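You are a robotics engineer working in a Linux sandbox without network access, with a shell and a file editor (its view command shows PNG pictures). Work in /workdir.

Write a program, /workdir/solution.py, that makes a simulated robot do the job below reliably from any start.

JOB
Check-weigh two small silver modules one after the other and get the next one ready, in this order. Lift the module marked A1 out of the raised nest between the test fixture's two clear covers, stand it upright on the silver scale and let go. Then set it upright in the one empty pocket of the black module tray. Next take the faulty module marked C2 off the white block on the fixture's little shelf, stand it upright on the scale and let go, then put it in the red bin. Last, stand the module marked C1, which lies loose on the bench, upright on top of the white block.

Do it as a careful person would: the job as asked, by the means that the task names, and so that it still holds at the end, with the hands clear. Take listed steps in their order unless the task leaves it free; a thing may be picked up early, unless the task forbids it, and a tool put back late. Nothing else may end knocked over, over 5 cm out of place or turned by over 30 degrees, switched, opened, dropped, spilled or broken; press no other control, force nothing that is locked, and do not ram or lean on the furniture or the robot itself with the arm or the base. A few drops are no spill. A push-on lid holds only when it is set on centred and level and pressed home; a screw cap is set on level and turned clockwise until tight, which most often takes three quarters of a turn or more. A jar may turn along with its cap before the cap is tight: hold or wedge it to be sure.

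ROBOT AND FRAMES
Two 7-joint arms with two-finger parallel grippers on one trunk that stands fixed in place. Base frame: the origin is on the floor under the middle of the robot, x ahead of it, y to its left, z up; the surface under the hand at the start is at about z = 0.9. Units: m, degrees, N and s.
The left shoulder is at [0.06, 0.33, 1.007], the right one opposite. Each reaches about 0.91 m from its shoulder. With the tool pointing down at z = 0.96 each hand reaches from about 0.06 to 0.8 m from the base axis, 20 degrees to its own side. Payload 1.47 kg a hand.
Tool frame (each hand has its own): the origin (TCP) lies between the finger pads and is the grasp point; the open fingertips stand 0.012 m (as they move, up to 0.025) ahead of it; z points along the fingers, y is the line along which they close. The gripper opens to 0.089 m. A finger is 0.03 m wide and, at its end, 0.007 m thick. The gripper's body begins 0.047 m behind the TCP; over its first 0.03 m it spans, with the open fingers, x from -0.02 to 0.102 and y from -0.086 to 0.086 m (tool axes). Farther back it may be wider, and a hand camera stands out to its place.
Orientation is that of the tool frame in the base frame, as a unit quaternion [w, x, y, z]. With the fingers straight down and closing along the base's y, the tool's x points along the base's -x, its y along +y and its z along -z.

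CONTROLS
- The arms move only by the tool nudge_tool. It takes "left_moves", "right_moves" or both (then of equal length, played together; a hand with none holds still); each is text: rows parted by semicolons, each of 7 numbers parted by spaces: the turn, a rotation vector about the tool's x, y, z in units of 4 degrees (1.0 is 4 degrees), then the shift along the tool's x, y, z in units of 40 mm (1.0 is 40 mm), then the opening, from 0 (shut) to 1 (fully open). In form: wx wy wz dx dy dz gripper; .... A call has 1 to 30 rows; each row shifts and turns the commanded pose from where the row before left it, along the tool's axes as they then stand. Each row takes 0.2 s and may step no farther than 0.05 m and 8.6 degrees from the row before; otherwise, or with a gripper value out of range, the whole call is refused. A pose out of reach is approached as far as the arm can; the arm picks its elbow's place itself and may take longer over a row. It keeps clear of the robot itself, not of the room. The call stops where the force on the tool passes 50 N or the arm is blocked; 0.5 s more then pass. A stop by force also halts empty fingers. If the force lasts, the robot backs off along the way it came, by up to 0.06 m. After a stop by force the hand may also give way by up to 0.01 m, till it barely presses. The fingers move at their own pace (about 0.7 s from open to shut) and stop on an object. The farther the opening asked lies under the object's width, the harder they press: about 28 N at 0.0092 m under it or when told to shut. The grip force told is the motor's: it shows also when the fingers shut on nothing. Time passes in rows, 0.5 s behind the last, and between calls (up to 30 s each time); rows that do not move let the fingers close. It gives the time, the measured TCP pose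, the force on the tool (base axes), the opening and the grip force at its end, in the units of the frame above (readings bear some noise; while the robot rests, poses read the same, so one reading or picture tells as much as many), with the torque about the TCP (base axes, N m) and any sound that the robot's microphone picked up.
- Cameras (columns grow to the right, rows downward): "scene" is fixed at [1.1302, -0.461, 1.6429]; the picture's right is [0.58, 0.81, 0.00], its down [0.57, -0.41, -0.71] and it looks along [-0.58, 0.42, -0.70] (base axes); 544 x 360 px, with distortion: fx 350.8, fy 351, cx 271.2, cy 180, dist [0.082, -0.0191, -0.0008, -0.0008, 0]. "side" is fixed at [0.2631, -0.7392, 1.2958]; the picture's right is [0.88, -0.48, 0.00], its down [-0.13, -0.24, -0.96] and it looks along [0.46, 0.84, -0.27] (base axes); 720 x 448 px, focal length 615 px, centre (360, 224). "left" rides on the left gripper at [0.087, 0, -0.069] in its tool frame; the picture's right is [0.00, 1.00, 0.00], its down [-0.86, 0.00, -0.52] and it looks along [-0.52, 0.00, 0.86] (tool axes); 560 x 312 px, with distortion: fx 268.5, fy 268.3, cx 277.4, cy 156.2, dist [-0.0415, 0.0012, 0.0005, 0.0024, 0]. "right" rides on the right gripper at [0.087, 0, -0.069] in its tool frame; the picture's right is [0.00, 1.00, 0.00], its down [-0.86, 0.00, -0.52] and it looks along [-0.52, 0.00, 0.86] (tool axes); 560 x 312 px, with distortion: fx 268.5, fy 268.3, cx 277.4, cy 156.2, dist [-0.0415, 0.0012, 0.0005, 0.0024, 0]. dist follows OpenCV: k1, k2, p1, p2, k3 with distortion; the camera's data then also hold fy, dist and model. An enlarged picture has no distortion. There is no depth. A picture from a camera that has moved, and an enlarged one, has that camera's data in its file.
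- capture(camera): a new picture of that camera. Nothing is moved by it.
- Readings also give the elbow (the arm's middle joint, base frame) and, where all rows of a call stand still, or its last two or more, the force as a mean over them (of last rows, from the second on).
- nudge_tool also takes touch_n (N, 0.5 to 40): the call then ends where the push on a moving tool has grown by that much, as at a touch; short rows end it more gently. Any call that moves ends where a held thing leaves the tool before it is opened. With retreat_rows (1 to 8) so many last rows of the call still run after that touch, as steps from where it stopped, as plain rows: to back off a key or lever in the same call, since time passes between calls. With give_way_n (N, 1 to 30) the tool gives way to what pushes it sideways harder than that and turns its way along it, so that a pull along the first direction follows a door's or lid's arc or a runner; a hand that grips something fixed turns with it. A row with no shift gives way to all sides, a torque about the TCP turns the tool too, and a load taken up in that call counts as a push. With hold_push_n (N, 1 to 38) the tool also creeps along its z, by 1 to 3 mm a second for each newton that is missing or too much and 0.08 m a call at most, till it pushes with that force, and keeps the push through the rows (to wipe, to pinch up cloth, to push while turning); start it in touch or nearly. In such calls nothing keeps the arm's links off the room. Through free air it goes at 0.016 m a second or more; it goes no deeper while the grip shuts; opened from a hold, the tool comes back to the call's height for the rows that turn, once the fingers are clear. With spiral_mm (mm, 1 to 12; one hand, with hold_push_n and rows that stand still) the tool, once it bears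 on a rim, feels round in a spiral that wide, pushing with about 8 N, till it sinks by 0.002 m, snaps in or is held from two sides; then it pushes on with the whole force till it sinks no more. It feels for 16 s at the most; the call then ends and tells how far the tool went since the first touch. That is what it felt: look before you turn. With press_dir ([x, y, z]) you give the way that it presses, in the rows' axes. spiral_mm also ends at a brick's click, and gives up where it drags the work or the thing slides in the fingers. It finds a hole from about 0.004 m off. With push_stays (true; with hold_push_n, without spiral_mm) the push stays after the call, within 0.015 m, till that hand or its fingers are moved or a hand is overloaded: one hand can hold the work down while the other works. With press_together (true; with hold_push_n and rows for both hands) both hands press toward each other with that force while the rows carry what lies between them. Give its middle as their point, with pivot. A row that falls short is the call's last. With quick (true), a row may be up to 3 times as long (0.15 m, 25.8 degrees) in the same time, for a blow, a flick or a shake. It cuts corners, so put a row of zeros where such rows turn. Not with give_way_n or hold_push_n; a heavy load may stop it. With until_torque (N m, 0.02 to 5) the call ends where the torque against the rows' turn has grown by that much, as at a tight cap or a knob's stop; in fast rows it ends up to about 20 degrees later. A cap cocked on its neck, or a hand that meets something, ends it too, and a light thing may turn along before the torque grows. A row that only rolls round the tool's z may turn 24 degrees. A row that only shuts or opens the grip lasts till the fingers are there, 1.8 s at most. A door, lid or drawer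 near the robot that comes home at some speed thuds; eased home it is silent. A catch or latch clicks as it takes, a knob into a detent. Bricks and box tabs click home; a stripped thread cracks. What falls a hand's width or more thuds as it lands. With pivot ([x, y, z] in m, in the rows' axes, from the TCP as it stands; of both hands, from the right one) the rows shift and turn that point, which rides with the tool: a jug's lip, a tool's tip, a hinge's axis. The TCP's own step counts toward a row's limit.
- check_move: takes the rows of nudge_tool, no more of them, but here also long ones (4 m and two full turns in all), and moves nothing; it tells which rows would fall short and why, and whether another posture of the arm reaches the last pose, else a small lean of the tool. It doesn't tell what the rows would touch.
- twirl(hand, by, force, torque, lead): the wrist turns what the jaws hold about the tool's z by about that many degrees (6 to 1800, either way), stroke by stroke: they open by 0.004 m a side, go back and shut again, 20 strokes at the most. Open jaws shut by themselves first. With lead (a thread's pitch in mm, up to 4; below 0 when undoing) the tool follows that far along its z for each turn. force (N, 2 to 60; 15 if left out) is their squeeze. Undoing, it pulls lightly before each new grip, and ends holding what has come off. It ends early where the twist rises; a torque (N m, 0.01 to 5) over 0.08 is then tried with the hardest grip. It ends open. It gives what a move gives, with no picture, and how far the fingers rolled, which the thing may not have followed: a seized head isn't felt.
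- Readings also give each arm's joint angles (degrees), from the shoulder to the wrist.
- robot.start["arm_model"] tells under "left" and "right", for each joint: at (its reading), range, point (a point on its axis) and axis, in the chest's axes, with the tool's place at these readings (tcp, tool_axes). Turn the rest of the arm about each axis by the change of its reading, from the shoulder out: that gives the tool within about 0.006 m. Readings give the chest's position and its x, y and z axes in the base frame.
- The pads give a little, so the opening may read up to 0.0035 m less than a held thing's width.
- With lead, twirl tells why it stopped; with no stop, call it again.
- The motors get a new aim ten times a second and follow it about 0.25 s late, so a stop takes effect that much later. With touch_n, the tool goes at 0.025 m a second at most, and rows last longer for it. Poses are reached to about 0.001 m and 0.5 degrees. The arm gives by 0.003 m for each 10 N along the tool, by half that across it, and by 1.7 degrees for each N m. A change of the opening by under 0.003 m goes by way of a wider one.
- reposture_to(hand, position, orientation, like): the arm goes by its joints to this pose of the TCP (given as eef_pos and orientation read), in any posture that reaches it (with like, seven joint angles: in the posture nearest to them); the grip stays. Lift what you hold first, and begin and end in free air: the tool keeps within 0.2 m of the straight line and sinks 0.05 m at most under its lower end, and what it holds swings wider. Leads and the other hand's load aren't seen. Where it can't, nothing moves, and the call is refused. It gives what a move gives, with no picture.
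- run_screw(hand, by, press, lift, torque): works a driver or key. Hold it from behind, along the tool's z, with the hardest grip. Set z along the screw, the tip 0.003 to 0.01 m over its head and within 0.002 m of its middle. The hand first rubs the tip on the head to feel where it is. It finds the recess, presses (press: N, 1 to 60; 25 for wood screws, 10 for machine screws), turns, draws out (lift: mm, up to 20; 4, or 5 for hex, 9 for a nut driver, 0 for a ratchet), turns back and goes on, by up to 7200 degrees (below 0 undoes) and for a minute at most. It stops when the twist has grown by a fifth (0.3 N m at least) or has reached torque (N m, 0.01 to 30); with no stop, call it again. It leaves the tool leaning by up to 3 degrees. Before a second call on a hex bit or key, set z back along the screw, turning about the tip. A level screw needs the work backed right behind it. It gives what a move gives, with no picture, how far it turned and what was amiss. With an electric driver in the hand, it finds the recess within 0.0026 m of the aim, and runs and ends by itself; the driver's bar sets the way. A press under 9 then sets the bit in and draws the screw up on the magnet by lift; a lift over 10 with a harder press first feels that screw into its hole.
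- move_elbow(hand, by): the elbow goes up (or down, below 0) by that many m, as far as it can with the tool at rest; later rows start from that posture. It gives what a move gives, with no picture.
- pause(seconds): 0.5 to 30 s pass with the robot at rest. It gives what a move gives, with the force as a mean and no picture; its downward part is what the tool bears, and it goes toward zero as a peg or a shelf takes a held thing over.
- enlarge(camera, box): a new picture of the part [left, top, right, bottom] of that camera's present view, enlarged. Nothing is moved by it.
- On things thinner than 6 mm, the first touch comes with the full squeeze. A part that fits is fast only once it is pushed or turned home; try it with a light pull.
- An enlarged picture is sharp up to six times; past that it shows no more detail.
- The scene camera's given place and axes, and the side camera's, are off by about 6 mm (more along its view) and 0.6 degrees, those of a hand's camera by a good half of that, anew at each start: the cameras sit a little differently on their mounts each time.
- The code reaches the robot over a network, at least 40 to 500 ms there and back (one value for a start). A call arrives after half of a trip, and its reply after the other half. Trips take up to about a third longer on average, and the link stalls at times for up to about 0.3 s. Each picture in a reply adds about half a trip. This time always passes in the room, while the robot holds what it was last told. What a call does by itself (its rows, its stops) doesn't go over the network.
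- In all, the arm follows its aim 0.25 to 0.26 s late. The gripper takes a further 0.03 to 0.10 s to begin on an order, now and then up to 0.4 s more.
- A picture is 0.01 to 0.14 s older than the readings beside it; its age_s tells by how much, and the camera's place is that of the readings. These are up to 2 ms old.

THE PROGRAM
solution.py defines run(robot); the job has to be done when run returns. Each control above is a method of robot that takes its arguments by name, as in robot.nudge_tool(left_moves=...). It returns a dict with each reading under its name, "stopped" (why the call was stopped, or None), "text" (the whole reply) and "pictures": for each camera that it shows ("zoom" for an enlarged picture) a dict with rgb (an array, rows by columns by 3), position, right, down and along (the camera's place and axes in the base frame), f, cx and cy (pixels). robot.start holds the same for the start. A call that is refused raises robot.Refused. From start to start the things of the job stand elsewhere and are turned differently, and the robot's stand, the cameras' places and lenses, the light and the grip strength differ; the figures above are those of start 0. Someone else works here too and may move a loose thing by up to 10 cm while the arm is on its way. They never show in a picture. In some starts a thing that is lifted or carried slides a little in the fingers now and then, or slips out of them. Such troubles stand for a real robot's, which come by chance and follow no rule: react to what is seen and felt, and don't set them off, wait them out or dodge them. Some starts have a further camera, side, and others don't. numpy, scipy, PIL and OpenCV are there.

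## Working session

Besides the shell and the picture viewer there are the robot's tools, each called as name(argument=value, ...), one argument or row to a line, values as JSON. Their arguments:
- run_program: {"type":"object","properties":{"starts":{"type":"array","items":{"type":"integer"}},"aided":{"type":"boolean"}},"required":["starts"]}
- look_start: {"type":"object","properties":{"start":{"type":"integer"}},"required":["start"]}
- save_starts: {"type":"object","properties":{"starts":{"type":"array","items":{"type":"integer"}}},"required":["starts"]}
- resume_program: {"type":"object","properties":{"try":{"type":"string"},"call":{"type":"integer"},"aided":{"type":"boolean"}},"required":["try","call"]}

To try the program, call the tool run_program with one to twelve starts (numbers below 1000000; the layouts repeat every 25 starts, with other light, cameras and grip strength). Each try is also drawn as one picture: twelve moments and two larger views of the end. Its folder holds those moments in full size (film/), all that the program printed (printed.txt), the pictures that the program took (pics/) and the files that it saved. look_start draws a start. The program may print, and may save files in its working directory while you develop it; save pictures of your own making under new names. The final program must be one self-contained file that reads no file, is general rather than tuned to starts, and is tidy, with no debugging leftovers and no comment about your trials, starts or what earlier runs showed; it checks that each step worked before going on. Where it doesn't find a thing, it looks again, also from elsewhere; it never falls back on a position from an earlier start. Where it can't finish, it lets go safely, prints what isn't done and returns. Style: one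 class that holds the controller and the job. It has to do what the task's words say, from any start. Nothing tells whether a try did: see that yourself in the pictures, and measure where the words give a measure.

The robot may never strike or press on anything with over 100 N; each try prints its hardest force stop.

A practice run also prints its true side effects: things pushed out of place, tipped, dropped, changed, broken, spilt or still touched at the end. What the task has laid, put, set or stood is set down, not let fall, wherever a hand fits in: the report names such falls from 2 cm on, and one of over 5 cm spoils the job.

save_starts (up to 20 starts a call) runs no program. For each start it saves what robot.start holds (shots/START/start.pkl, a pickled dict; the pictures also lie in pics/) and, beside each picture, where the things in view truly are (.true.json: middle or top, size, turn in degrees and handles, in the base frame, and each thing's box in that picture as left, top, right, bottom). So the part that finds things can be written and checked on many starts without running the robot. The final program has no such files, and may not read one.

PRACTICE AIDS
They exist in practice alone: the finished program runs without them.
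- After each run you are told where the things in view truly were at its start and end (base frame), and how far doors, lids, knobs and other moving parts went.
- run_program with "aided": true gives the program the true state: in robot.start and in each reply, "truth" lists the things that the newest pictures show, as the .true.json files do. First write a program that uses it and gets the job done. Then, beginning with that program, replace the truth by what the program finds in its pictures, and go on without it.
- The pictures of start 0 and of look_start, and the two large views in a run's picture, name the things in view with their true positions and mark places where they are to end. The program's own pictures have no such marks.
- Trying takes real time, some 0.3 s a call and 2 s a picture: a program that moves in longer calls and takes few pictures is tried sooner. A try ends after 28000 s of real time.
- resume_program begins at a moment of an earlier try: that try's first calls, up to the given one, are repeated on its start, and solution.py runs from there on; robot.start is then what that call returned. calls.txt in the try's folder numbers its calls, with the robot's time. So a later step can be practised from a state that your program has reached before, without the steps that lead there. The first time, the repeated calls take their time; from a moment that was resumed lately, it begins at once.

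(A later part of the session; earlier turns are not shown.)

```bash
cd /workdir && cat mk.sh && cat lg.sh && wc -l src/* && cat src/a_vision.py
```

```text
#!/bin/bash
cd /workdir
if [ "$1" = final ]; then cat src/a_vision.py src/b_world.py src/c_job.py > solution.py
else cat src/a_vision.py src/b_world.py src/c_job.py src/d_log.py $1 > solution.py; fi
python -m py_compile solution.py
#!/bin/bash
# usage: lg.sh pattern dirs...
p=$1; shift
for d in "$@"; do echo "== $d"; grep -E "$p" $d/log.txt | sed 's/yaw -\?0 lean 0//; s/  */ /g' | cut -c1-${W:-210}; done
  388 src/a_vision.py
  197 src/b_world.py
  555 src/c_job.py
   70 src/d_log.py
   29 src/e_drop.py
 1239 total
"""Check-weigh modules A1 and C2, put them away, and stand C1 on the white block.

Things are found by fitting edge models to the hand cameras' pictures. Poses are
4 x 4 matrices in the base frame; models are given in mm, all else in m and degrees.
"""
from collections import namedtuple
from functools import cache

import cv2
import numpy as np
from scipy.spatial.transform import Rotation

MM = 0.001
X, Y, Z = np.eye(3)
BENCH = 0.9

Picture = namedtuple("Picture", "rgb camera lens distortion tool opening")
View = namedtuple("View", "eye height corner pixel colour usable levels")
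Shape = namedtuple("Shape", "points tangents faces kinds weights centre radius")
Fit = namedtuple("Fit", "pose score")


# ---------------------------------------------------------------- poses

def pose(position=(0, 0, 0), rotation=np.eye(3)):
    position, rotation = np.asarray(position, float), np.asarray(rotation, float)
    out = np.zeros(np.broadcast_shapes(position.shape[:-1], rotation.shape[:-2]) + (4, 4))
    out[..., :3, :3], out[..., :3, 3], out[..., 3, 3] = rotation, position, 1
    return out


def turn(axis, degrees):
    vectors = np.multiply.outer(np.radians(degrees), axis)
    return Rotation.from_rotvec(vectors).as_matrix()


def placed(frames, points):
    """The points of one or many frames, in the base frame."""
    return np.asarray(points) @ np.swapaxes(frames[..., :3, :3], -1, -2) + frames[..., None, :3, 3]


def shifted(frame, offset):
    return pose(frame[..., :3, 3] + offset, frame[..., :3, :3])


def lean(frame):
    """Degrees between the frame's z axis and the vertical."""
    return np.degrees(np.arccos(np.clip(frame[..., 2, 2], -1, 1)))


def heading(frame):
    return np.degrees(np.arctan2(frame[..., 1, 0], frame[..., 0, 0]))


def apart(first, second):
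    return np.linalg.norm(first[..., :3, 3] - second[..., :3, 3], axis=-1)


def grid(*axes):
    return np.stack(np.meshgrid(*axes, indexing="ij"), -1).reshape(-1, len(axes))


def around(reach, step):
    count = int(np.ceil(reach / step))
    return np.arange(-count, count + 1) * step


def corners(x0, x1, y0, y1, z):
    return np.array([(x0, y0, z), (x1, y0, z), (x1, y1, z), (x0, y1, z)], float)


# ---------------------------------------------------------------- edge models

BINS = 16
EDGE, LIGHT, DARK = "edge", "light inside", "dark inside"
PLAIN, RED = BINS + BINS // 2, BINS + BINS // 2 + 1
SIGNED, UNSIGNED = -1, -2


def line(start, end, faces, step, kind=EDGE, weight=1.0):
    """Samples of an edge that shows when one of its two faces does; inside is to its left."""
    start, end = np.array(start, float), np.array(end, float)
    length = np.linalg.norm(end - start)
    count = max(1, round(length / step))
    tangent = (end - start) / length * (-1 if kind == DARK else 1)
    rest = [*tangent, *faces[0], *faces[-1], UNSIGNED if kind == EDGE else SIGNED, weight * length / count]
    return [[*(start + (end - start) * (i + 0.5) / count), *rest] for i in range(count)]


def outline(ring, step, kind=EDGE, weight=1.0):
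    """Samples of the border of a flat mark, its corners counter-clockwise as seen."""
    ring = np.array(ring, float)
    normal = np.cross(ring[1] - ring[0], ring[2] - ring[1])
    normal /= np.linalg.norm(normal)
    return [sample for start, end in zip(ring, np.roll(ring, -1, 0))
            for sample in line(start, end, [normal], step, kind, weight)]


def prism(profile, half_width, step, kind=EDGE, weight=1.0):
    """Samples of the edges of a solid with this clockwise (x, z) profile."""
    ring = np.insert(np.array(profile, float), 1, 0, axis=1)
    ends = np.roll(ring, -1, 0)
    normals = np.cross(ends - ring, Y)
    normals /= np.linalg.norm(normals, axis=1, keepdims=True)
    side, samples = half_width * Y, []
    for i, (start, end) in enumerate(zip(ring, ends)):
        samples += line(start - side, start + side, [normals[i - 1], normals[i]], step, kind, weight)
        for sign in (-1, 1):
            samples += line(start + sign * side, end + sign * side, [normals[i], sign * Y], step, kind, weight)
    return samples


def area(points, normal, channel, weight):
    """Samples of a surface that is plain or red."""
    tangent = np.cross(normal, X + 2 * Y + 3 * Z)
    return [[*point, *tangent / np.linalg.norm(tangent), *normal, *normal, channel, weight] for point in points]


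def shape(samples):
    table = np.array(samples, np.float32)
    points = table[:, :3] * MM
    centre = (points.min(0) + points.max(0)) / 2
    radius = np.sqrt(np.mean(np.sum((points - centre) ** 2, axis=1)))
    return Shape(points, table[:, 3:6], (table[:, 6:9], table[:, 9:12]),
                 table[:, 12].astype(int), table[:, 13], centre, radius)


def module_shape():
    """Origin under the middle of the foot, x from the connector to the rear."""
    step = 5
    samples = prism([(-19.6, 0), (-19.6, 13), (-14.6, 23.1), (13.6, 23.1), (20, 12.5), (20, 0)], 12.6, step)
    samples += outline(corners(-14.4, -6.3, -5.5, 5.5, 23.1), step, LIGHT, 2.5)
    samples += outline(corners(-20, -14.6, -8.4, 8.4, 21.5), step, DARK, 1.5)
    samples += outline([(-20, 8.4, 14.8), (-20, -8.4, 14.8), (-20, -8.4, 21.5), (-20, 8.4, 21.5)], step, DARK, 0.5)
    samples += outline([(-19.6, 5.5, 3), (-19.6, -5.5, 3), (-19.6, -5.5, 11), (-19.6, 5.5, 11)], step, LIGHT, 1.5)
    for side in (-1, 1):
        label = [(x, side * 12.6, z) for x, z in ((-16.9, 7), (-16.9, 17.3), (3.2, 17.3), (3.2, 7))]
        samples += outline(label[::side], step, LIGHT, 1.5)
        samples += outline(corners(-11.4, 12.5, *sorted((side * 6.1, side * 9.7)), 27), step, EDGE, 0.5)
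        ring = [(11.7 + 4.2 * np.sin(a), side * 13.6, 15.5 + 4.2 * np.cos(a)) for a in np.arange(6) * np.pi / 3]
        samples += outline(ring[::side], step)
        samples += line((8.7, side * 15.7, 15.5), (14.7, side * 15.7, 15.5), [Z, -Z], step)
        samples += area(grid([-12, 0, 12], [side * 12.6], [3.5]), side * Y, PLAIN, 4)
    samples += area(grid([-1, 4, 9], [-2, 2], [23.1]), Z, PLAIN, 4)
    samples += area(grid([-14, -5, 5, 14], [-7, 0, 7], [0]), -Z, PLAIN, 4)
    return shape(samples)


def fixture_shape():
    """Origin on the bench under the nest."""
    marks = [((-247, 114, -238, 257, 3), EDGE, 0.4), ((-67, 30, -155, 153, 48), EDGE, 0.4),
             ((-86.5, -74.5, -60, 45, 57), LIGHT, 1), ((-231, -168, 75, 190, 55), LIGHT, 1),
             ((-35.5, 5, 70, 128, 13), DARK, 1), ((-35.5, 5, -130, -72, 13), DARK, 1),
             ((-42, 12, 63, 136, 13), LIGHT, 1), ((-42, 12, -136, -65, 13), LIGHT, 1),
             ((-61, -50, 76, 120, 43), DARK, 1), ((-61, -50, -119, -78, 43), DARK, 1)]
    return shape([sample for box, kind, weight in marks for sample in outline(corners(*box), 28, kind, weight)])


def block_shape():
    """Origin in the middle of its top."""
    return shape(prism([(-25, -18.5), (-25, 0), (25, 0), (25, -18.5)], 39.5, 10)
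                 + area(grid([-18, 18], [-33, 33], [0]), Z, PLAIN, 10))


def scale_shape():
    """Origin on the bench under its middle, the display toward -x."""
    rim = [(-109, -70), (-95, -84), (95, -84), (109, -70), (109, 70), (95, 84), (-95, 84), (-109, 70)]
    button = [(-85.5 + 8.5 * np.cos(a), -55 + 8.5 * np.sin(a), 18) for a in np.arange(6) * np.pi / 3]
    return shape(outline([(x, y, 16) for x, y in rim], 15) + outline(corners(-97, -73.5, -30, 30, 18), 10, EDGE, 1.5)
                 + outline(button, 10, DARK, 1.5))


def tray_shape():
    samples = outline(corners(-62, 62, -113.5, 113.5, 8), 12, DARK)
    samples += line((0, -105, 11), (0, 105, 11), [Z], 15, EDGE, 0.4)
    for y in (-55, 0, 55):
        samples += line((-55, y, 11), (55, y, 11), [Z], 15, EDGE, 0.4)
    return shape(samples)


def bin_shape():
    return shape(outline(corners(-55, 55, -75, 75, 55), 12) + area(grid([-45, 0, 45], [-65, -22, 22, 65], [55]), Z, RED, 15))


def finger_tip(opening):
    """How far the fingertips stand ahead of the TCP."""
    return np.interp(opening, [0.032, 0.05, 0.07, 0.089], [0.0248, 0.0229, 0.0187, 0.012])


def finger_shape(opening):
    """The dark outline of the open fingers as the hand's camera sees it."""
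    runs = [((15, 7.5, -14), (15, 7.5, -1), 1), ((15, 7, 0), (15, 2, 0), 3),
            ((12, 0.2, -0.5), (-11, 0.2, -0.5), 1), ((-15, 0.2, -4), (-15, 0.2, -22), 1)]
    samples = []
    for side in (-1, 1):
        for *ends, weight in runs:
            ends = (ends + np.array([0, opening / 2, finger_tip(opening)]) / MM) * (1, side, 1)
            samples += line(*ends[::side], [X], 1.5, DARK, weight)
    return shape(samples)


def finger_points(opening, tip):
    """Points on both fingers, in the tool frame."""
    across, through, depth = grid(np.linspace(-0.015, 0.015, 5), [0, 0.5, 1], [0, 0.008, 0.017, 0.03, 0.045, 0.06]).T
    thickness = np.interp(depth, [0.01, 0.017, 0.036, 0.06], [0.0076, 0.013, 0.014, 0.03])
    points = np.column_stack([across, opening / 2 + through * thickness, tip - depth])
    return np.concatenate([points, points * (1, -1, 1)])


# ---------------------------------------------------------------- pictures

def project(picture, points):
    local = (points - picture.camera[:3, 3]) @ picture.camera[:3, :3]
    depth = np.maximum(local[..., 2], 1e-3)
    u, v = local[..., 0] / depth, local[..., 1] / depth
    k1, k2, p1, p2, k3 = picture.distortion
    r2 = np.minimum(u * u + v * v, 2.5)
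    scale = 1 + r2 * (k1 + r2 * (k2 + r2 * k3))
    bent = np.stack([u * scale + 2 * p1 * u * v + p2 * (r2 + 2 * u * u),
                     v * scale + 2 * p2 * u * v + p1 * (r2 + 2 * v * v)], -1)
    return (bent * picture.lens[:2] + picture.lens[2:]).astype(np.float32)


def clear_of_fingers(picture):
    mask = np.ones(picture.rgb.shape[:2], np.uint8)
    for finger in np.split(finger_points(picture.opening, finger_tip(picture.opening)), 2):
        hull = cv2.convexHull(project(picture, placed(picture.tool, finger)))
        cv2.fillConvexPoly(mask, hull.round().astype(np.int32), 0)
    return cv2.erode(mask, np.ones((5, 5), np.uint8))


def plan_image(picture, centre, reach, pixel, hide_fingers=True):
    """The picture laid out on the level plane through centre: Lab colours, and where they hold."""
    steps = around(reach, pixel)
    points = (centre + grid(steps, steps, [0])).reshape(len(steps), len(steps), 3)
    source = project(picture, points)
    rgb = cv2.remap(picture.rgb, source, None, cv2.INTER_CUBIC, borderMode=cv2.BORDER_REPLICATE)
    mask = clear_of_fingers(picture) if hide_fingers else np.ones(picture.rgb.shape[:2], np.uint8)
    usable = cv2.erode(cv2.remap(mask, source, None, cv2.INTER_NEAREST), np.ones((3, 3), np.uint8))
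    return cv2.cvtColor(rgb.astype(np.float32) / 255, cv2.COLOR_RGB2Lab), usable.astype(np.float32), points[0, 0]


def edge_channels(colour, usable):
    """Thin edges sorted by direction, with and without their sign, then plainness and redness."""
    smooth = cv2.GaussianBlur(colour, (0, 0), 0.9) * np.float32([1, 1.6, 1.6])
    along_x, along_y = (cv2.Sobel(smooth, -1, *order, scale=1 / 8) for order in ((0, 1), (1, 0)))
    sizes = np.hypot(along_x, along_y)
    best = sizes.argmax(2)[..., None]
    size, dx, dy = (np.take_along_axis(a, best, 2)[..., 0] for a in (sizes, along_x, along_y))
    rows, columns = np.indices(size.shape, np.float32)
    ridge = usable.copy()
    for sign in (-1, 1):
        step = sign / (size + 1e-6)
        ridge *= size >= cv2.remap(size, columns + step * dy, rows + step * dx, cv2.INTER_LINEAR)
    faint = max(0.6, 2.5 * np.percentile(size[usable > 0], 30)) if usable.any() else 1
    strength = ridge * size ** 2 / (size ** 2 + np.float32(faint) ** 2)
    channels = np.zeros(size.shape + (RED + 1,), np.float32)
    found = strength > 0.05
    direction = np.arctan2(-dx[found], dy[found])[:, None] - np.arange(BINS) * 2 * np.pi / BINS
    signed = strength[found, None] * np.exp(9 * (np.cos(direction) - 1))
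    unsigned = signed[:, :BINS // 2] + signed[:, BINS // 2:]
    lighter = (along_x[..., 0] * dx + along_y[..., 0] * dy)[found, None] > 0
    channels[found, :BINS] = np.where(lighter, signed, np.roll(signed, BINS // 2, 1))
    channels[found, BINS:PLAIN] = unsigned
    channels[..., PLAIN] = strength
    channels[..., RED] = usable * np.clip((colour[..., 1] - 12) / 12, 0, 1)
    return channels


def view(picture, centre, reach, hide_fingers=True):
    """Evidence for edges round centre, at several levels of tolerance."""
    eye = picture.camera[:3, 3]
    pixel = (eye[2] - centre[2]) / picture.lens[0]
    colour, usable, corner = plan_image(picture, np.asarray(centre, float), reach, pixel, hide_fingers)
    channels, levels = edge_channels(colour, usable), []
    while min(channels.shape[:2]) > 12:
        near = cv2.GaussianBlur(channels, (0, 0), 0.9)
        near[..., :RED] = np.tanh(3 * 2 ** len(levels) * near[..., :RED])
        near[..., :PLAIN] -= 0.7 * cv2.GaussianBlur(near, (0, 0), 3)[..., :PLAIN]
        near[..., PLAIN] *= -1
        padded = np.pad(near.transpose(2, 0, 1), ((0, 0), (1, 1), (0, 0)))
        levels.append(padded.reshape(-1, near.shape[1]))
        channels = cv2.pyrDown(channels)
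    return View(eye, centre[2], corner, pixel, colour, usable, levels)


# ---------------------------------------------------------------- fitting

def evidence(model, seen, poses, tolerance):
    """Per pose: the summed response, the weight that could be checked, and the weight that faces the camera."""
    level = int(np.clip(round(np.log2(tolerance / seen.pixel)), 0, len(seen.levels) - 1))
    stack = seen.levels[level]
    rotations = poses[:, :3, :3].astype(np.float32)
    origins = (poses[:, :3, 3] - seen.eye).astype(np.float32)
    rays = (rotations.reshape(-1, 3) @ model.points.T).reshape(len(poses), 3, -1) + origins[..., None]
    tangents = (rotations.reshape(-1, 3) @ model.tangents.T).reshape(rays.shape)
    eyes = -np.einsum("nij,ni->nj", rotations, origins)
    facing = np.maximum(*(eyes @ face.T - np.sum(model.points * face, 1) for face in model.faces))
    slope_x, slope_y = rays[:, 0] / rays[:, 2], rays[:, 1] / rays[:, 2]
    run_x, run_y = tangents[:, 0] - slope_x * tangents[:, 2], tangents[:, 1] - slope_y * tangents[:, 2]
    weights = np.clip(facing / np.linalg.norm(eyes, axis=1, keepdims=True) * 4 - 0.2, 0, 1)
    weights *= model.weights * np.minimum(cv2.magnitude(run_x, run_y), 1)
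    bins = np.rint(cv2.phase(run_x, run_y) * np.float32(BINS / 2 / np.pi)).astype(np.int16)
    bins &= np.select([model.kinds == SIGNED, model.kinds == UNSIGNED], [BINS - 1, BINS // 2 - 1], 0).astype(np.int16)
    bins += np.select([model.kinds == SIGNED, model.kinds == UNSIGNED], [0, BINS], model.kinds).astype(np.int16)
    drop = np.float32((seen.height - seen.eye[2]) / seen.pixel)
    row, column = (slope * drop + np.float32((seen.eye[i] - seen.corner[i]) / seen.pixel)
                   for i, slope in enumerate((slope_x, slope_y)))
    checked = weights * cv2.remap(seen.usable, column, row, cv2.INTER_NEAREST)
    shrink = np.float32(0.5 ** level)
    response = cv2.remap(stack, column * shrink, row * shrink + 1 + bins * np.float32(len(stack) // (RED + 1)),
                         cv2.INTER_LINEAR)
    return np.einsum("nm,nm->n", checked, response), checked.sum(1), weights.sum(1)


def scores(model, views, poses, tolerance):
    out = []
    for start in range(0, len(poses), 500):
        response, checked, facing = np.sum([evidence(model, seen, poses[start:start + 500], tolerance)
                                            for seen in views], axis=0)
        out.append(response / np.sqrt(checked * facing + 1))
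    return np.concatenate(out)


def leaders(model, poses, values, count, spacing):
    """The best poses that differ from each other."""
    order = np.argsort(-values)[:40 * count]
    marks = placed(poses[order], model.centre + model.radius * np.array([X, -X, Y]))
    kept = []
    while len(order) and len(kept) < count:
        kept.append(order[0])
        differs = np.linalg.norm(marks - marks[0], axis=2).max(1) > spacing
        order, marks = order[differs], marks[differs]
    return poses[kept]


def fit(model, views, seeds, tolerance, freedom, count=12):
    """Climb from the best seeds. Each row of freedom is an allowed shift and turn, in base axes."""
    random = np.random.default_rng(0)
    finest = max(0.5 * MM, min(seen.pixel for seen in views))
    poses, values = seeds, scores(model, views, seeds, tolerance)
    while True:
        poses = leaders(model, poses, values, count, tolerance)
        last = tolerance < 1.4 * finest
        for size in (1, 1, 0.7, 0.5, 0.3) + (0.5, 0.3, 0.3, 0.2, 0.1) * int(last):
            steps = random.normal(size=(8 * len(freedom), len(freedom))) @ freedom * size * tolerance
            steps[0] = 0
            rotations = Rotation.from_rotvec(steps[:, 3:] / model.radius).as_matrix() @ poses[:, None, :3, :3]
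            centres = placed(poses, [model.centre]) + steps[:, :3]
            trials = pose(centres - rotations @ model.centre, rotations)
            marks = scores(model, views, trials.reshape(-1, 4, 4), tolerance).reshape(len(poses), -1)
            poses, values = trials[np.arange(len(poses)), marks.argmax(1)], marks.max(1)
        if last:
            return Fit(poses[values.argmax()], float(values.max()))
        tolerance, count = tolerance / 2, max(3, count // 2)
        values = scores(model, views, poses, tolerance)


FREE = np.eye(6)
LEVEL, SLIDING = FREE[[0, 1, 5]], FREE[:3]


def disc(reach, step):
    steps = around(reach, step)
    offsets = grid(steps, steps, [0])
    return offsets[np.linalg.norm(offsets, axis=1) <= reach + step / 2]


def scattered(frame, reach, step, turns):
    """Copies of a pose, shifted on the level and turned about the vertical."""
    return pose((frame[:3, 3] + disc(reach, step))[:, None], turn(Z, turns) @ frame[:3, :3]).reshape(-1, 4, 4)


def changes(before, after):
    """Points a little above the bench where two pictures from one place differ."""
    centre, pixel = np.append(after.camera[:2, 3], BENCH + 0.015), 2 * MM
    (old, old_usable, corner), (new, new_usable, _) = (plan_image(p, centre, 0.4, pixel) for p in (before, after))
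    usable = old_usable * new_usable > 0
    new[..., 0] *= np.median(old[usable][:, 0] / (new[usable][:, 0] + 1e-3))
    new -= np.median((new - old)[usable], axis=0)
    kernel = np.ones((3, 3), np.uint8)
    excess = np.maximum(np.maximum(new - cv2.dilate(old, kernel), cv2.erode(old, kernel) - new), 0)
    differs = np.clip(np.linalg.norm(excess * np.float32([1, 2, 2]), axis=2) / 12 - 0.3, 0, 1) * usable
    share = cv2.GaussianBlur(differs.astype(np.float32), (0, 0), 5)
    peaks = np.argwhere((share > 0.1) & (share == cv2.dilate(share, np.ones((21, 21), np.uint8))))
    return [corner + pixel * np.append(peak, 0) for peak in peaks]
```

```bash
cd /workdir && cat src/b_world.py
```

```text
# ---------------------------------------------------------------- the things of the job

Thing = namedtuple("Thing", "model distance sure solids")
Site = namedtuple("Site", "middle turns slack")
Plan = namedtuple("Plan", "hand grip width goal final")

# Solids are boxes (x0, x1, y0, y1, top); a later one replaces the earlier ones that it covers.
THINGS = {
    "fixture": Thing(fixture_shape(), 0.38, 0.13, [
        (-247, 114, -238, 257, 3), (-175, -140, -220, -185, 20), (-231, -168, 74, 191, 55),
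        (-104, -66, -157, 155, 42), (-75, 60, -240, -157, 45), (-68, 46, -157, 155, 49),
        (-88, -73, -66, 50, 58), (-26, 25, -21, 21, 51), (-26, -21, -13, 13, 57), (-20, 20, -13, 13, 46),
        (28, 114, -40, 25, 75), (35, 100, 55, 215, 85), (-5, 100, -112, -60, 100), (-120, 50, 185, 310, 75),
        (-25, 25, -310, -190, 75), (-90, 200, 360, 700, 130), (-35, 40, 270, 360, 700), (-35, 40, -380, -300, 700)]),
    "scale": Thing(scale_shape(), 0.3, 0.16, [(-110, 110, -85, 85, 18.5)]),
    "tray": Thing(tray_shape(), 0.26, 0.16, [(-62, 62, -113, 113, 11)]),
    "bin": Thing(bin_shape(), 0.33, 0.22, [(-56, 56, -76, 76, 55), (-49, 49, -69, 69, 4)]),
    "block": Thing(block_shape(), 0.24, 0.13, [(-25, 25, -40, 40, 0)]),
}
NEST, BLOCK_TOP = (0, 0, 0.046), (-0.199, 0.1495, 0.073)
POCKETS = grid([-0.03, 0.03], [-0.0825, -0.0275, 0.0275, 0.0825], [0.004])
SITES = {
    "scale": Site((0.012, 0, 0.0185), range(0, 360, 30), (0.045, 0.05)),
    "tray": Site(None, (0, 180), (0.011, 0.012)),
    "bin": Site((0, 0, 0.004), (0, 90, 180, 270), (0.05, 0.07)),
    "block": Site((0, 0, 0), (0, 180), (0.012, 0.024)),
}

MODULE = module_shape()
MIDDLE, SCREW = np.array([0, 0, 0.0125]), np.array([0.0117, 0, 0.0155])
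HULL = MM * np.concatenate([
    grid([-19.6, -7, 7, 20], [-12.6, 0, 12.6], [0, 12.5]), grid([-14.6, 0, 13.6], [-12.6, 12.6], [23.1]),
    grid([-11.4, 0, 12.5], [-9.7, 9.7], [27.5]), grid([-20], [-8.4, 8.4], [21.5]), grid([11.7], [-16, 16], [15.5])])
# Per axis that the fingers may close on: the width gripped, the overall width, and the faces to grip.
GRIPS = {1: (0.025, 0.032, MM * grid(range(-18, 19, 3), [0], range(2, 23, 3))),
         0: (0.039, 0.040, MM * grid([0], range(-11, 12, 2), range(1, 13, 2)))}
# Ways that a module can rest, by the number of further regrasps that each needs.
RESTS = [(1, np.eye(3)), (2, turn(X, 90)), (2, turn(X, -90)), (2, turn(Y, -90)), (3, turn(X, 180))]
FREE_SPOT = shape(area(grid(around(50, 10), around(50, 10), [0]), Z, PLAIN, 1))

MAP_CORNER, MAP_CELL, MAP_SIZE = np.array([0.0, -0.9]), 2 * MM, (600, 900)


def relief(solids):
    """A map of heights from pairs of a frame and its boxes."""
    heights = np.full(MAP_SIZE, BENCH, np.float32)
    for frame, boxes in solids:
        layer = np.zeros_like(heights)
        for box in boxes:
            ring = placed(frame, corners(*box) * MM)
            cells = ((ring[:, :2] - MAP_CORNER) / MAP_CELL).round().astype(np.int32)
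            cv2.fillConvexPoly(layer, cells[:, ::-1].copy(), float(ring[0, 2]))
        heights = np.maximum(heights, layer)
    return heights


def widened(heights, by):
    size = 2 * round(by / MAP_CELL) + 1
    return cv2.dilate(heights, np.ones((size, size), np.uint8))


def height_at(heights, points):
    row, column = (((points[..., i] - MAP_CORNER[i]) / MAP_CELL + 0.5).astype(np.int32) for i in (0, 1))
    return heights.take(row * MAP_SIZE[1] + column, mode="clip")


def clearance(heights, frames, points):
    """How far each frame could sink before one of its points touches."""
    points = placed(frames, points)
    return (points[..., 2] - height_at(heights, points)).min(-1)


def middle_of(modules):
    return placed(modules, [MIDDLE])[..., 0, :]


def every_rotation():
    """Rotations about 15 degrees apart."""
    index = np.arange(180) + 0.5
    angles = grid(np.arange(0, 360, 15), index)
    tips = np.degrees(np.arccos(1 - 2 * angles[:, 1] / len(index)))
    return turn(Z, angles[:, 0]) @ turn(Y, tips) @ turn(Z, 137.508 * angles[:, 1])


# ---------------------------------------------------------------- the arms

SIDES = {"left": 1, "right": -1}
FLIP = np.diag([1.0, -1, -1])
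FULL_OPENING = 0.089
CAMERA_PLACE, CAMERA_AXIS = np.array([0.087, 0, -0.069]), np.array([-0.515, 0, 0.857])
LOOKOUTS = [("right", (0.46, -0.16)), ("right", (0.72, -0.16)), ("left", (0.68, 0.2)), ("left", (0.42, 0.36))]


def tool_rotation(yaw, tilt):
    """Fingers down, then tilted forward; the camera is on the far side."""
    return turn(Z, yaw) @ turn(Y, -tilt) @ FLIP


def tool_angles(rotations):
    """Yaw, tilt and roll."""
    return Rotation.from_matrix(rotations @ FLIP).as_euler("ZYX", degrees=True) * (1, -1, 1)


def swing(start, goal, fractions):
    """Tool rotations between two poses that never pass through a half turn of yaw."""
    first, last = tool_angles(start[:3, :3]), tool_angles(goal[:3, :3])
    angles = first + np.multiply.outer(fractions, last - first)
    return Rotation.from_euler("ZYX", angles * (1, -1, 1), degrees=True).as_matrix() @ FLIP


def turn_between(first, second):
    return np.degrees(Rotation.from_matrix(first[:3, :3].T @ second[:3, :3]).magnitude())


def stretch(hand, tools):
    """Distance from the shoulder to the wrist's bend."""
    axis = tools[..., :3, 2]
    wrist = tools[..., :3, 3] - 0.247 * axis - (0.06, 0.33 * SIDES[hand], 1.007)
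    along = np.sum(wrist * axis, -1)
    return np.hypot(along, np.linalg.norm(wrist - along[..., None] * axis, axis=-1) - 0.076)


def in_reach(hand, tools):
    return np.abs(stretch(hand, tools) - 0.415) < 0.215


@cache
def hand_points(opening):
    """Points on the fingers as they close, the gripper's body and the wrist, in the tool frame."""
    body = grid(np.linspace(-0.02, 0.102, 7), np.linspace(-0.086, 0.086, 10), [-0.047])
    rings = [np.column_stack([radius * np.cos(angles), radius * np.sin(angles), np.full(len(angles), depth)])
             for radius, depth in ((0.045, -0.09), (0.05, -0.14), (0.115, -0.195), (0.115, -0.24), (0.115, -0.29))
             for angles in [np.linspace(0, 2 * np.pi, round(radius * 300), endpoint=False)]]
    return np.concatenate([finger_points(opening, finger_tip(0)), body, *rings])


def rows_along(start, poses, opening, step, turn_step):
    """The rows of a move from start through the poses."""
    rows = []
    for goal in poses:
        count = max(1, int(np.ceil(max(apart(start, goal) / step, turn_between(start, goal) / turn_step) - 1e-6)))
        spin = Rotation.from_matrix(start[:3, :3].T @ goal[:3, :3]).as_rotvec(degrees=True) / count
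        shift = start[:3, :3].T @ (goal[:3, 3] - start[:3, 3]) / count
        for _ in range(count):
            rows.append([*spin / 4, *shift / 0.04, opening / FULL_OPENING])
            shift = Rotation.from_rotvec(-spin, degrees=True).apply(shift)
        start = goal
    return [" ".join(f"{value:.5f}" for value in row) for row in rows]


def route(hand, heights, start, goal, points, margin, floor):
    """Tool poses from over start to over goal that keep the points low, but margin above everything."""
    begin, end = start[:3, 3], goal[:3, 3]
    length = np.linalg.norm((end - begin)[:2])
    fractions = np.linspace(0, 1, 3 + int(max(length / 0.012, turn_between(start, goal) / 3)))
    rotations, best = swing(start, goal, fractions), (np.inf, None)
    for bulge in disc(min(0.12, length / 2), 0.03):
        positions = begin + np.outer(fractions, end - begin) + np.outer(1 - np.abs(2 * fractions - 1), bulge)
        travelled = np.append(0, np.cumsum(np.linalg.norm(np.diff(positions[:, :2], axis=0), axis=1)))
        needed = positions[:, 2] + margin - clearance(heights, pose(positions, rotations), points)
        gaps = np.maximum(np.abs(travelled - travelled[:, None]) - 0.025, 0)
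        positions[:, 2] = np.maximum((needed - 1.2 * gaps).max(1), floor(positions, rotations))
        path = pose(positions, rotations)
        cost = positions[:, 2].mean() + positions[:, 2].max() / 2 + travelled[-1] / 8 + np.mean(~in_reach(hand, path))
        best = min(best, (cost, path), key=lambda entry: entry[0])
    return best[1]


def grip_rotations(module):
    """Tool rotations that close on the module's sides or ends, each with that axis."""
    for axis in GRIPS:
        for closing in (module[:3, axis], -module[:3, axis]):
            if abs(closing[2]) < 0.65:
                down = (closing * closing[2] - Z) / np.sqrt(1 - closing[2] ** 2)
                for tilt in range(-30, 61, 5):
                    yield axis, np.column_stack([np.cross(closing, down), closing, down]) @ turn(Y, tilt)


def pad_places(module, axis, rotation):
    """Tool poses in the module's frame that keep the pads off the screws, and how much of the face each holds."""
    faces, rotation = GRIPS[axis][2], module[:3, :3].T @ rotation
    grips = pose(MIDDLE + grid(around(0.018, 1.5 * MM), [0], np.arange(-30, -6) * MM) @ rotation.T, rotation)
    inverse = np.linalg.inv(grips)
    local, screw = placed(inverse, faces), placed(inverse, [SCREW])[:, 0]
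    off_pad = np.hypot(np.maximum(np.abs(screw[:, 0]) - 0.015, 0), np.maximum(screw[:, 2] - finger_tip(0), 0))
    on_pad = np.clip((0.015 - np.abs(local[..., 0])) / 0.003, 0, 1) * np.clip((0.0245 - local[..., 2]) / 0.003, 0, 1)
    weights = np.exp(-np.sum((faces - MIDDLE) ** 2, 1) / (2 * 0.011 ** 2))
    held = on_pad @ weights / weights.sum()
    usable = (held > 0.14) & ((off_pad > 0.006) | (axis == 0))
    return grips[usable], held[usable]


def crowding(heights, tools, opening):
    """By how much the hand comes too near to anything."""
    return np.maximum(0.003 - clearance(heights, tools, hand_points(opening)), 0)
```

```bash
cd /workdir && sed -n 1,330p src/c_job.py
```

```text
# ---------------------------------------------------------------- the job

STEPS = [("A1", "scale"), ("A1", "tray"), ("C2", "scale"), ("C2", "bin"), ("C1", "block")]
LIKELY, SURE, SURE_FALLEN = 0.2, 0.28, 0.24
APPROACH_GAP, RELEASE_GAP = 0.014, 0.008
CROWDING_COST, HOPELESS = 40 / MM, 450


class CheckWeighing:
    """Looks, plans and moves; one hand works at a time while the other is parked."""

    def __init__(self, robot):
        self.robot = robot
        self.reply = robot.start
        self.opening = dict.fromkeys(SIDES, FULL_OPENING)
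        self.correction = dict.fromkeys(SIDES, np.eye(4))
        self.posture = {}
        self.working = None
        self.holding = False
        self.things = {}
        self.modules = {}
        self.pocket = None
        self.first_survey = []

    def run(self):
        done = 0
        try:
            self.set_up()
            for name, place in STEPS:
                self.deliver(name, place)
                done += 1
            for name, place in dict(STEPS[:-1]).items():
                self.deliver(name, place)
            print("Done: A1 and C2 are weighed, A1 is in the tray, C2 in the bin and C1 on the block.")
        except (RuntimeError, self.robot.Refused) as trouble:
            left = ", ".join(f"{name} to the {place}" for name, place in STEPS[done:])
            print(f"Not done: {left or 'the last check'}. Stopped because {trouble}.")
        self.withdraw()

    def set_up(self):
        """Turn the cameras toward the work, survey the bench and find everything."""
        for hand, side in SIDES.items():
            quarter = 90 * side * np.sign(self.reply[f"{hand}_joint angles"][6])
            self.move(hand, [pose((0.36, 0.36 * side, 1.22), tool_rotation(quarter, 0)), self.parked(hand)])
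            self.posture[hand] = list(self.reply[f"{hand}_joint angles"])
        pictures = self.survey()
        for hand in SIDES:
            self.calibrate(hand, [p for p, (owner, _) in zip(pictures, LOOKOUTS) if owner == hand])
        self.first_survey = [self.corrected(hand, p) for p, (hand, _) in zip(pictures, LOOKOUTS)]
        views = self.wide_views(self.first_survey)
        for name in ("fixture", "scale", "tray", "bin"):
            self.things[name] = self.search_bench(name, views)
        self.find("fixture")
        self.things["block"] = self.things["fixture"] @ pose(BLOCK_TOP)
        self.modules = {"A1": self.things["fixture"] @ pose(NEST), "C2": self.things["block"]}
        self.locate("C1")
        self.find_empty_pocket()

    def deliver(self, name, place):
        """Move the module until it is seen resting at its place."""
        for _ in range(10):
            self.find(place)
            self.locate(name)
            if self.rests_at(name, place):
                print(f"{name} rests at the {place}.")
                return
            self.transfer(name, place)
        raise RuntimeError(f"{name} did not come to rest at the {place}")

    def withdraw(self):
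        """Set down what is held and park."""
        if self.holding:
            tool = self.tool(self.working)
            self.move(self.working, [shifted(tool, (BENCH - tool[2, 3]) * Z)], step=0.004, touch=3)
            self.let_go(self.working, self.reply[f"{self.working}_opening"] + APPROACH_GAP)
        self.use(None)

    # ------------------------------------------------------------ what is where

    def heights(self, without=()):
        solids = [(frame, THINGS[name].solids) for name, frame in self.things.items()]
        for module in [*self.tray_modules(), *(m for name, m in self.modules.items() if name not in without)]:
            yaw = heading(module) if abs(module[2, 0]) < 0.7 else 0
            frame = pose(module[:3, 3], turn(Z, yaw))
            points = placed(np.linalg.inv(frame) @ module, HULL) / MM
            low, high = points.min(0), points.max(0)
            solids.append((frame, [(low[0], high[0], low[1], high[1], high[2])]))
        if self.pocket is not None:
            x, y, z = self.pocket / MM
            solids[list(self.things).index("tray")] = (
                self.things["tray"], THINGS["tray"].solids + [(x - 20, x + 20, y - 13, y + 13, z)])
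        return relief(solids)

    def tray_modules(self):
        if "tray" not in self.things:
            return []
        return [self.things["tray"] @ pose(p) for p in POCKETS if not np.array_equal(p, self.pocket)]

    def apart_from_others(self, name, points, axes=2):
        """Which points lie clear of the other modules."""
        others = middle_of(np.array(self.tray_modules() + [m for key, m in self.modules.items() if key != name]))
        return np.linalg.norm((points[..., None, :] - others)[..., :axes], axis=-1).min(-1) > 0.022

    def site(self, place):
        return self.things[place] @ pose(SITES[place].middle or self.pocket)

    def rests_at(self, name, place):
        local = np.linalg.inv(self.site(place)) @ self.modules[name]
        inside = np.all(np.abs(middle_of(local)[:2]) < SITES[place].slack)
        if place == "bin":
            return inside and middle_of(local)[2] < 0.03
        return inside and lean(local) < 8 and abs(local[2, 3]) < 0.005

    # ------------------------------------------------------------ cameras

    def read_picture(self, hand, data):
        axes = Rotation.from_matrix(np.column_stack([data["right"], data["down"], data["along"]])).as_matrix()
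        lens = np.array([data["f"], data.get("fy", data["f"]), data["cx"], data["cy"]])
        return self.corrected(hand, Picture(data["rgb"], pose(data["position"], axes), lens,
                                            data.get("dist", np.zeros(5)), self.tool(hand),
                                            self.reply[f"{hand}_opening"]))

    def corrected(self, hand, picture):
        return picture._replace(camera=picture.tool @ self.correction[hand] @ np.linalg.inv(picture.tool)
                                @ picture.camera)

    def capture(self, hand):
        return self.read_picture(hand, self.robot.capture(camera=hand)["pictures"][hand])

    def enlarge(self, hand, picture, point):
        """An enlarged picture of the part of the present view round point."""
        size = np.array(picture.rgb.shape[1::-1])
        half = size / 2 * min(1, 0.13 * picture.lens[0] / np.linalg.norm(point - picture.camera[:3, 3]) / size[1])
        middle = np.clip(project(picture, point), half, size - half)
        box = [int(value) for value in (*(middle - half), *(middle + half))]
        return self.read_picture(hand, self.robot.enlarge(camera=hand, box=box)["pictures"]["zoom"])

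    def calibrate(self, hand, pictures):
        """Correct the camera's given place by where it sees its own fingers."""
        results = []
        for picture in pictures:
            model, steps = finger_shape(picture.opening), around(0.01, 0.002)
            seen = view(picture, placed(picture.tool, [model.centre])[0], 0.075, hide_fingers=False)
            found = fit(model, [seen], shifted(picture.tool, grid(steps, steps, steps)), 0.0016, SLIDING)
            results.append((found.score, np.linalg.inv(found.pose) @ picture.tool))
        score, correction = max(results, key=lambda result: result[0])
        if score > 0.3:
            self.correction[hand] = correction

    def look(self, point, distance, offset=(0, 0, 0), hand=None):
        """Bring a camera over point and take a picture; returns the hand and the picture."""
        heights = widened(self.heights(), 0.015)
        if self.holding:
            hand = self.working
        options = []
        for side in [hand] if hand else SIDES:
            for yaw, tilt in grid([0, -25, 25], [31, 22, 37, 43, 49, 55]):
                rotation = tool_rotation(yaw, tilt)
                tool = pose(point + np.array(offset) - rotation @ (distance * CAMERA_AXIS + CAMERA_PLACE), rotation)
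                rise = max(0, 0.03 - clearance(heights, tool, hand_points(FULL_OPENING)))
                tool = shifted(tool, rise * Z)
                if rise < 0.1 and in_reach(side, tool):
                    crossing = max(0, -SIDES[side] * tool[1, 3])
                    cost = abs(tilt - 31) + abs(yaw) + 200 * rise + 60 * crossing + 6 * (side != self.working)
                    options.append((cost, side, tool))
        if not options:
            raise RuntimeError("a place that had to be looked at is out of reach")
        _, hand, tool = min(options, key=lambda option: option[0])
        self.travel(hand, tool, FULL_OPENING)
        return hand, self.capture(hand)

    def survey(self, offset=(0, 0, 0)):
        return [self.look(np.append(spot, BENCH), 0.43, offset, hand)[1] for hand, spot in LOOKOUTS]

    @staticmethod
    def wide_views(pictures):
        return [view(p, np.append(p.camera[:2, 3] + (0.04, 0), BENCH + 0.02), 0.38) for p in pictures]

    # ------------------------------------------------------------ finding things

    @staticmethod
    def search_bench(name, views):
        yaws = np.arange(-90, 90, 12) if name == "bin" else around(28, 4 if name == "fixture" else 7)
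        positions = grid(np.arange(0.25, 1.05, 0.016), np.arange(-0.55, 0.7, 0.016), [BENCH])
        seeds = pose(positions[:, None], turn(Z, yaws)).reshape(-1, 4, 4)
        return fit(THINGS[name].model, views, seeds, 0.012, LEVEL, 24).pose

    def find(self, name):
        """Update a thing's pose from close by, looking from other places if need be; returns the picture."""
        thing = THINGS[name]
        reach = 0.03 if name == "block" else 0.12
        tolerance = thing.model.radius / 12
        for attempt, offset in enumerate([(-0.03, 0, 0), (-0.04, -0.07, 0), (-0.03, 0.07, 0), (-0.03, 0, 0)]):
            if attempt > 1 and name != "block" and not self.holding:
                self.things[name] = self.search_bench(name, self.wide_views(self.survey(offset)))
            centre = placed(self.things[name], [thing.model.centre])[0]
            _, picture = self.look(centre, thing.distance, offset)
            seen = view(picture, centre, reach + 2 * thing.model.radius)
            seeds = scattered(self.things[name], reach, tolerance, around(30, 6))
            found = fit(thing.model, [seen], seeds, tolerance, LEVEL, 24)
            if found.score > thing.sure:
                self.things[name] = found.pose
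                return picture
        raise RuntimeError(f"the {name} was not found")

    def find_empty_pocket(self):
        """The one pocket that looks even, where the others show a label and a connector."""
        for _ in range(3):
            picture = self.find("tray")
            middles = placed(self.things["tray"], POCKETS + 0.015 * Z)
            spreads = [plan_image(picture, middle, 0.017, MM)[0][..., 0].std() for middle in middles]
            lowest, second = np.sort(spreads)[:2]
            if lowest < 0.7 * second:
                self.pocket = POCKETS[np.argmin(spreads)]
                return
        raise RuntimeError("the tray's empty pocket was not found")

    def locate(self, name):
        for spot in self.likely_spots(name):
            found = self.inspect(name, spot)
            if found is not None:
                self.modules[name] = found
                return
        raise RuntimeError(f"{name} was not found")

    def likely_spots(self, name):
        """Where the module may be: near its last place, where the bench has changed, or anywhere."""
        if name in self.modules:
            last = middle_of(self.modules.pop(name))
            _, picture = self.look(last, 0.26)
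            found = self.upright_fit(name, [view(picture, last, 0.16)], last + disc(0.12, 0.004), 0.003)
            if found.score > LIKELY:
                yield middle_of(found.pose)
            pictures = self.survey()
            spots = [self.on_surface(after, point) for before, after in zip(self.first_survey, pictures)
                     for point in changes(before, after)]
            tried = []
            for spot in sorted(spots, key=lambda spot: np.linalg.norm((spot - last)[:2]))[:8]:
                if self.apart_from_others(name, spot, 3) and all(np.linalg.norm(spot - t) > 0.015 for t in tried):
                    tried.append(spot)
                    yield spot
            yield self.on_surface(picture, last)
        else:
            pictures = self.first_survey
        yield from self.upright_spots(name, pictures)
        yield from self.upright_spots(name, self.survey((-0.05, 0.06, 0)))

    def upright_spots(self, name, pictures):
        views = self.wide_views(pictures)
        points = grid(np.arange(0.3, 0.85, 0.006), np.arange(-0.5, 0.55, 0.006), [BENCH])
        points = points[height_at(widened(self.heights(), 0.01), points) < BENCH + 0.02]
        for _ in range(3):
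            spot = middle_of(self.upright_fit(name, views, points, 0.004).pose)
            yield spot
            points = points[np.linalg.norm((points - spot)[:, :2], axis=1) > 0.04]

    def on_surface(self, picture, point):
        """Where the line of sight through point comes down to a module's height."""
        eye = picture.camera[:3, 3]
        ray = eye + np.outer(np.linspace(0.5, 1.4, 300), point - eye)
        return ray[np.argmax(ray[:, 2] < height_at(self.heights(), ray) + 0.014)]

    def upright_fit(self, name, views, points, tolerance):
        points = np.column_stack([points[:, :2], height_at(self.heights(self.modules), points)])
        points = points[self.apart_from_others(name, points)]
        if not len(points):
            return Fit(None, 0)
        seeds = pose(points[:, None], turn(Z, np.arange(0, 360, 15))).reshape(-1, 4, 4)
        return fit(MODULE, views, seeds, tolerance, LEVEL, 24)

    def inspect(self, name, spot):
        """The pose of a module near spot, from enlarged pictures; None if there is none."""
        views = []
        for offset in ((0, 0, 0), (0, 0.1, 0), (-0.05, -0.1, 0)):
            try:
                hand, picture = self.look(spot, 0.26, offset)
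            except RuntimeError:
                continue
            views.append(view(self.enlarge(hand, picture, spot), spot, 0.065))
            if len(views) == 2:
                upright = self.upright_fit(name, views, spot + disc(0.021, 0.003), 0.002)
                if upright.score > SURE:
                    loose = fit(MODULE, views, upright.pose[None], 0.001, FREE)
                    return loose.pose if lean(loose.pose) > 6 and loose.score > 1.1 * upright.score else upright.pose
        return self.fallen_fit(name, views, spot) if len(views) > 1 else None

    def fallen_fit(self, name, views, spot):
        rotations, heights = every_rotation(), self.heights()
        seeds = np.concatenate([shifted(poses, -np.outer(clearance(heights, poses, HULL), Z))
                                for offset in disc(0.02, 0.005)
                                for poses in [pose(spot + offset - rotations @ MIDDLE, rotations)]])
        on_clutter = height_at(widened(heights, 0.03), spot) > BENCH + 0.025
        for sunk in (0, 0.008, 0.016, 0.026) if on_clutter else (0,):
            found = fit(MODULE, views, shifted(seeds, -sunk * Z), 0.003, FREE, 120)
            if found.score > SURE_FALLEN and self.apart_from_others(name, middle_of(found.pose), 3):
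                return found.pose
        return None

    # ------------------------------------------------------------ planning a transfer

    def free_spots(self, name):
        """The nearest patches of bare bench with room for a regrasp."""
        side = self.things["fixture"][1, 3]
        points = grid(np.arange(0.44, 0.61, 0.02), np.arange(side - 0.14, side + 0.6, 0.02), [BENCH])
        points = points[height_at(widened(self.heights([name]), 0.06), points) < BENCH + MM]
        bare = scores(FREE_SPOT, self.wide_views(self.first_survey), pose(points), 0.002)
        order = np.argsort(np.linalg.norm(points - self.modules[name][:3, 3], axis=1) - 2 * bare)
        spots = []
        for point in points[order]:
            if len(spots) < 3 and all(np.linalg.norm(point - spot) > 0.07 for spot in spots):
                spots.append(point)
        return spots

    def options(self, name, goals, penalties, tips):
        """Ways to bring the module to one of the goals, as (cost, hand, axis, rotation, goal), best first."""
        module, out = self.modules[name], []
        for axis, rotation in grip_rotations(module):
            grip = pose(MIDDLE - 0.018 * module[:3, :3].T @ rotation[:, 2], module[:3, :3].T @ rotation)
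            first = tool_angles(rotation)
            for tip in tips:
                ends = goals @ pose(rotation=turn(np.eye(3)[axis], tip))
                ends[:, 2, 3] += goals[:, 2, 3] - placed(ends, HULL)[..., 2].min(1)
                level = (np.abs(ends[:, 2, axis]) < 0.1) & ((ends @ grip)[:, 2, 2] < -0.49)
                if not level.any():
                    continue
                ends = ends[level]
                last = tool_angles((ends @ grip)[:, :3, :3])
                costs = (penalties[level] + 1.5 * abs(tip) + 15 * (axis == 0)
                         + 0.25 * (abs(first[1] - 12) + np.abs(last[:, 1] - 12))
                         + 0.1 * (abs(first[0]) + np.abs(last[:, 0])))
```

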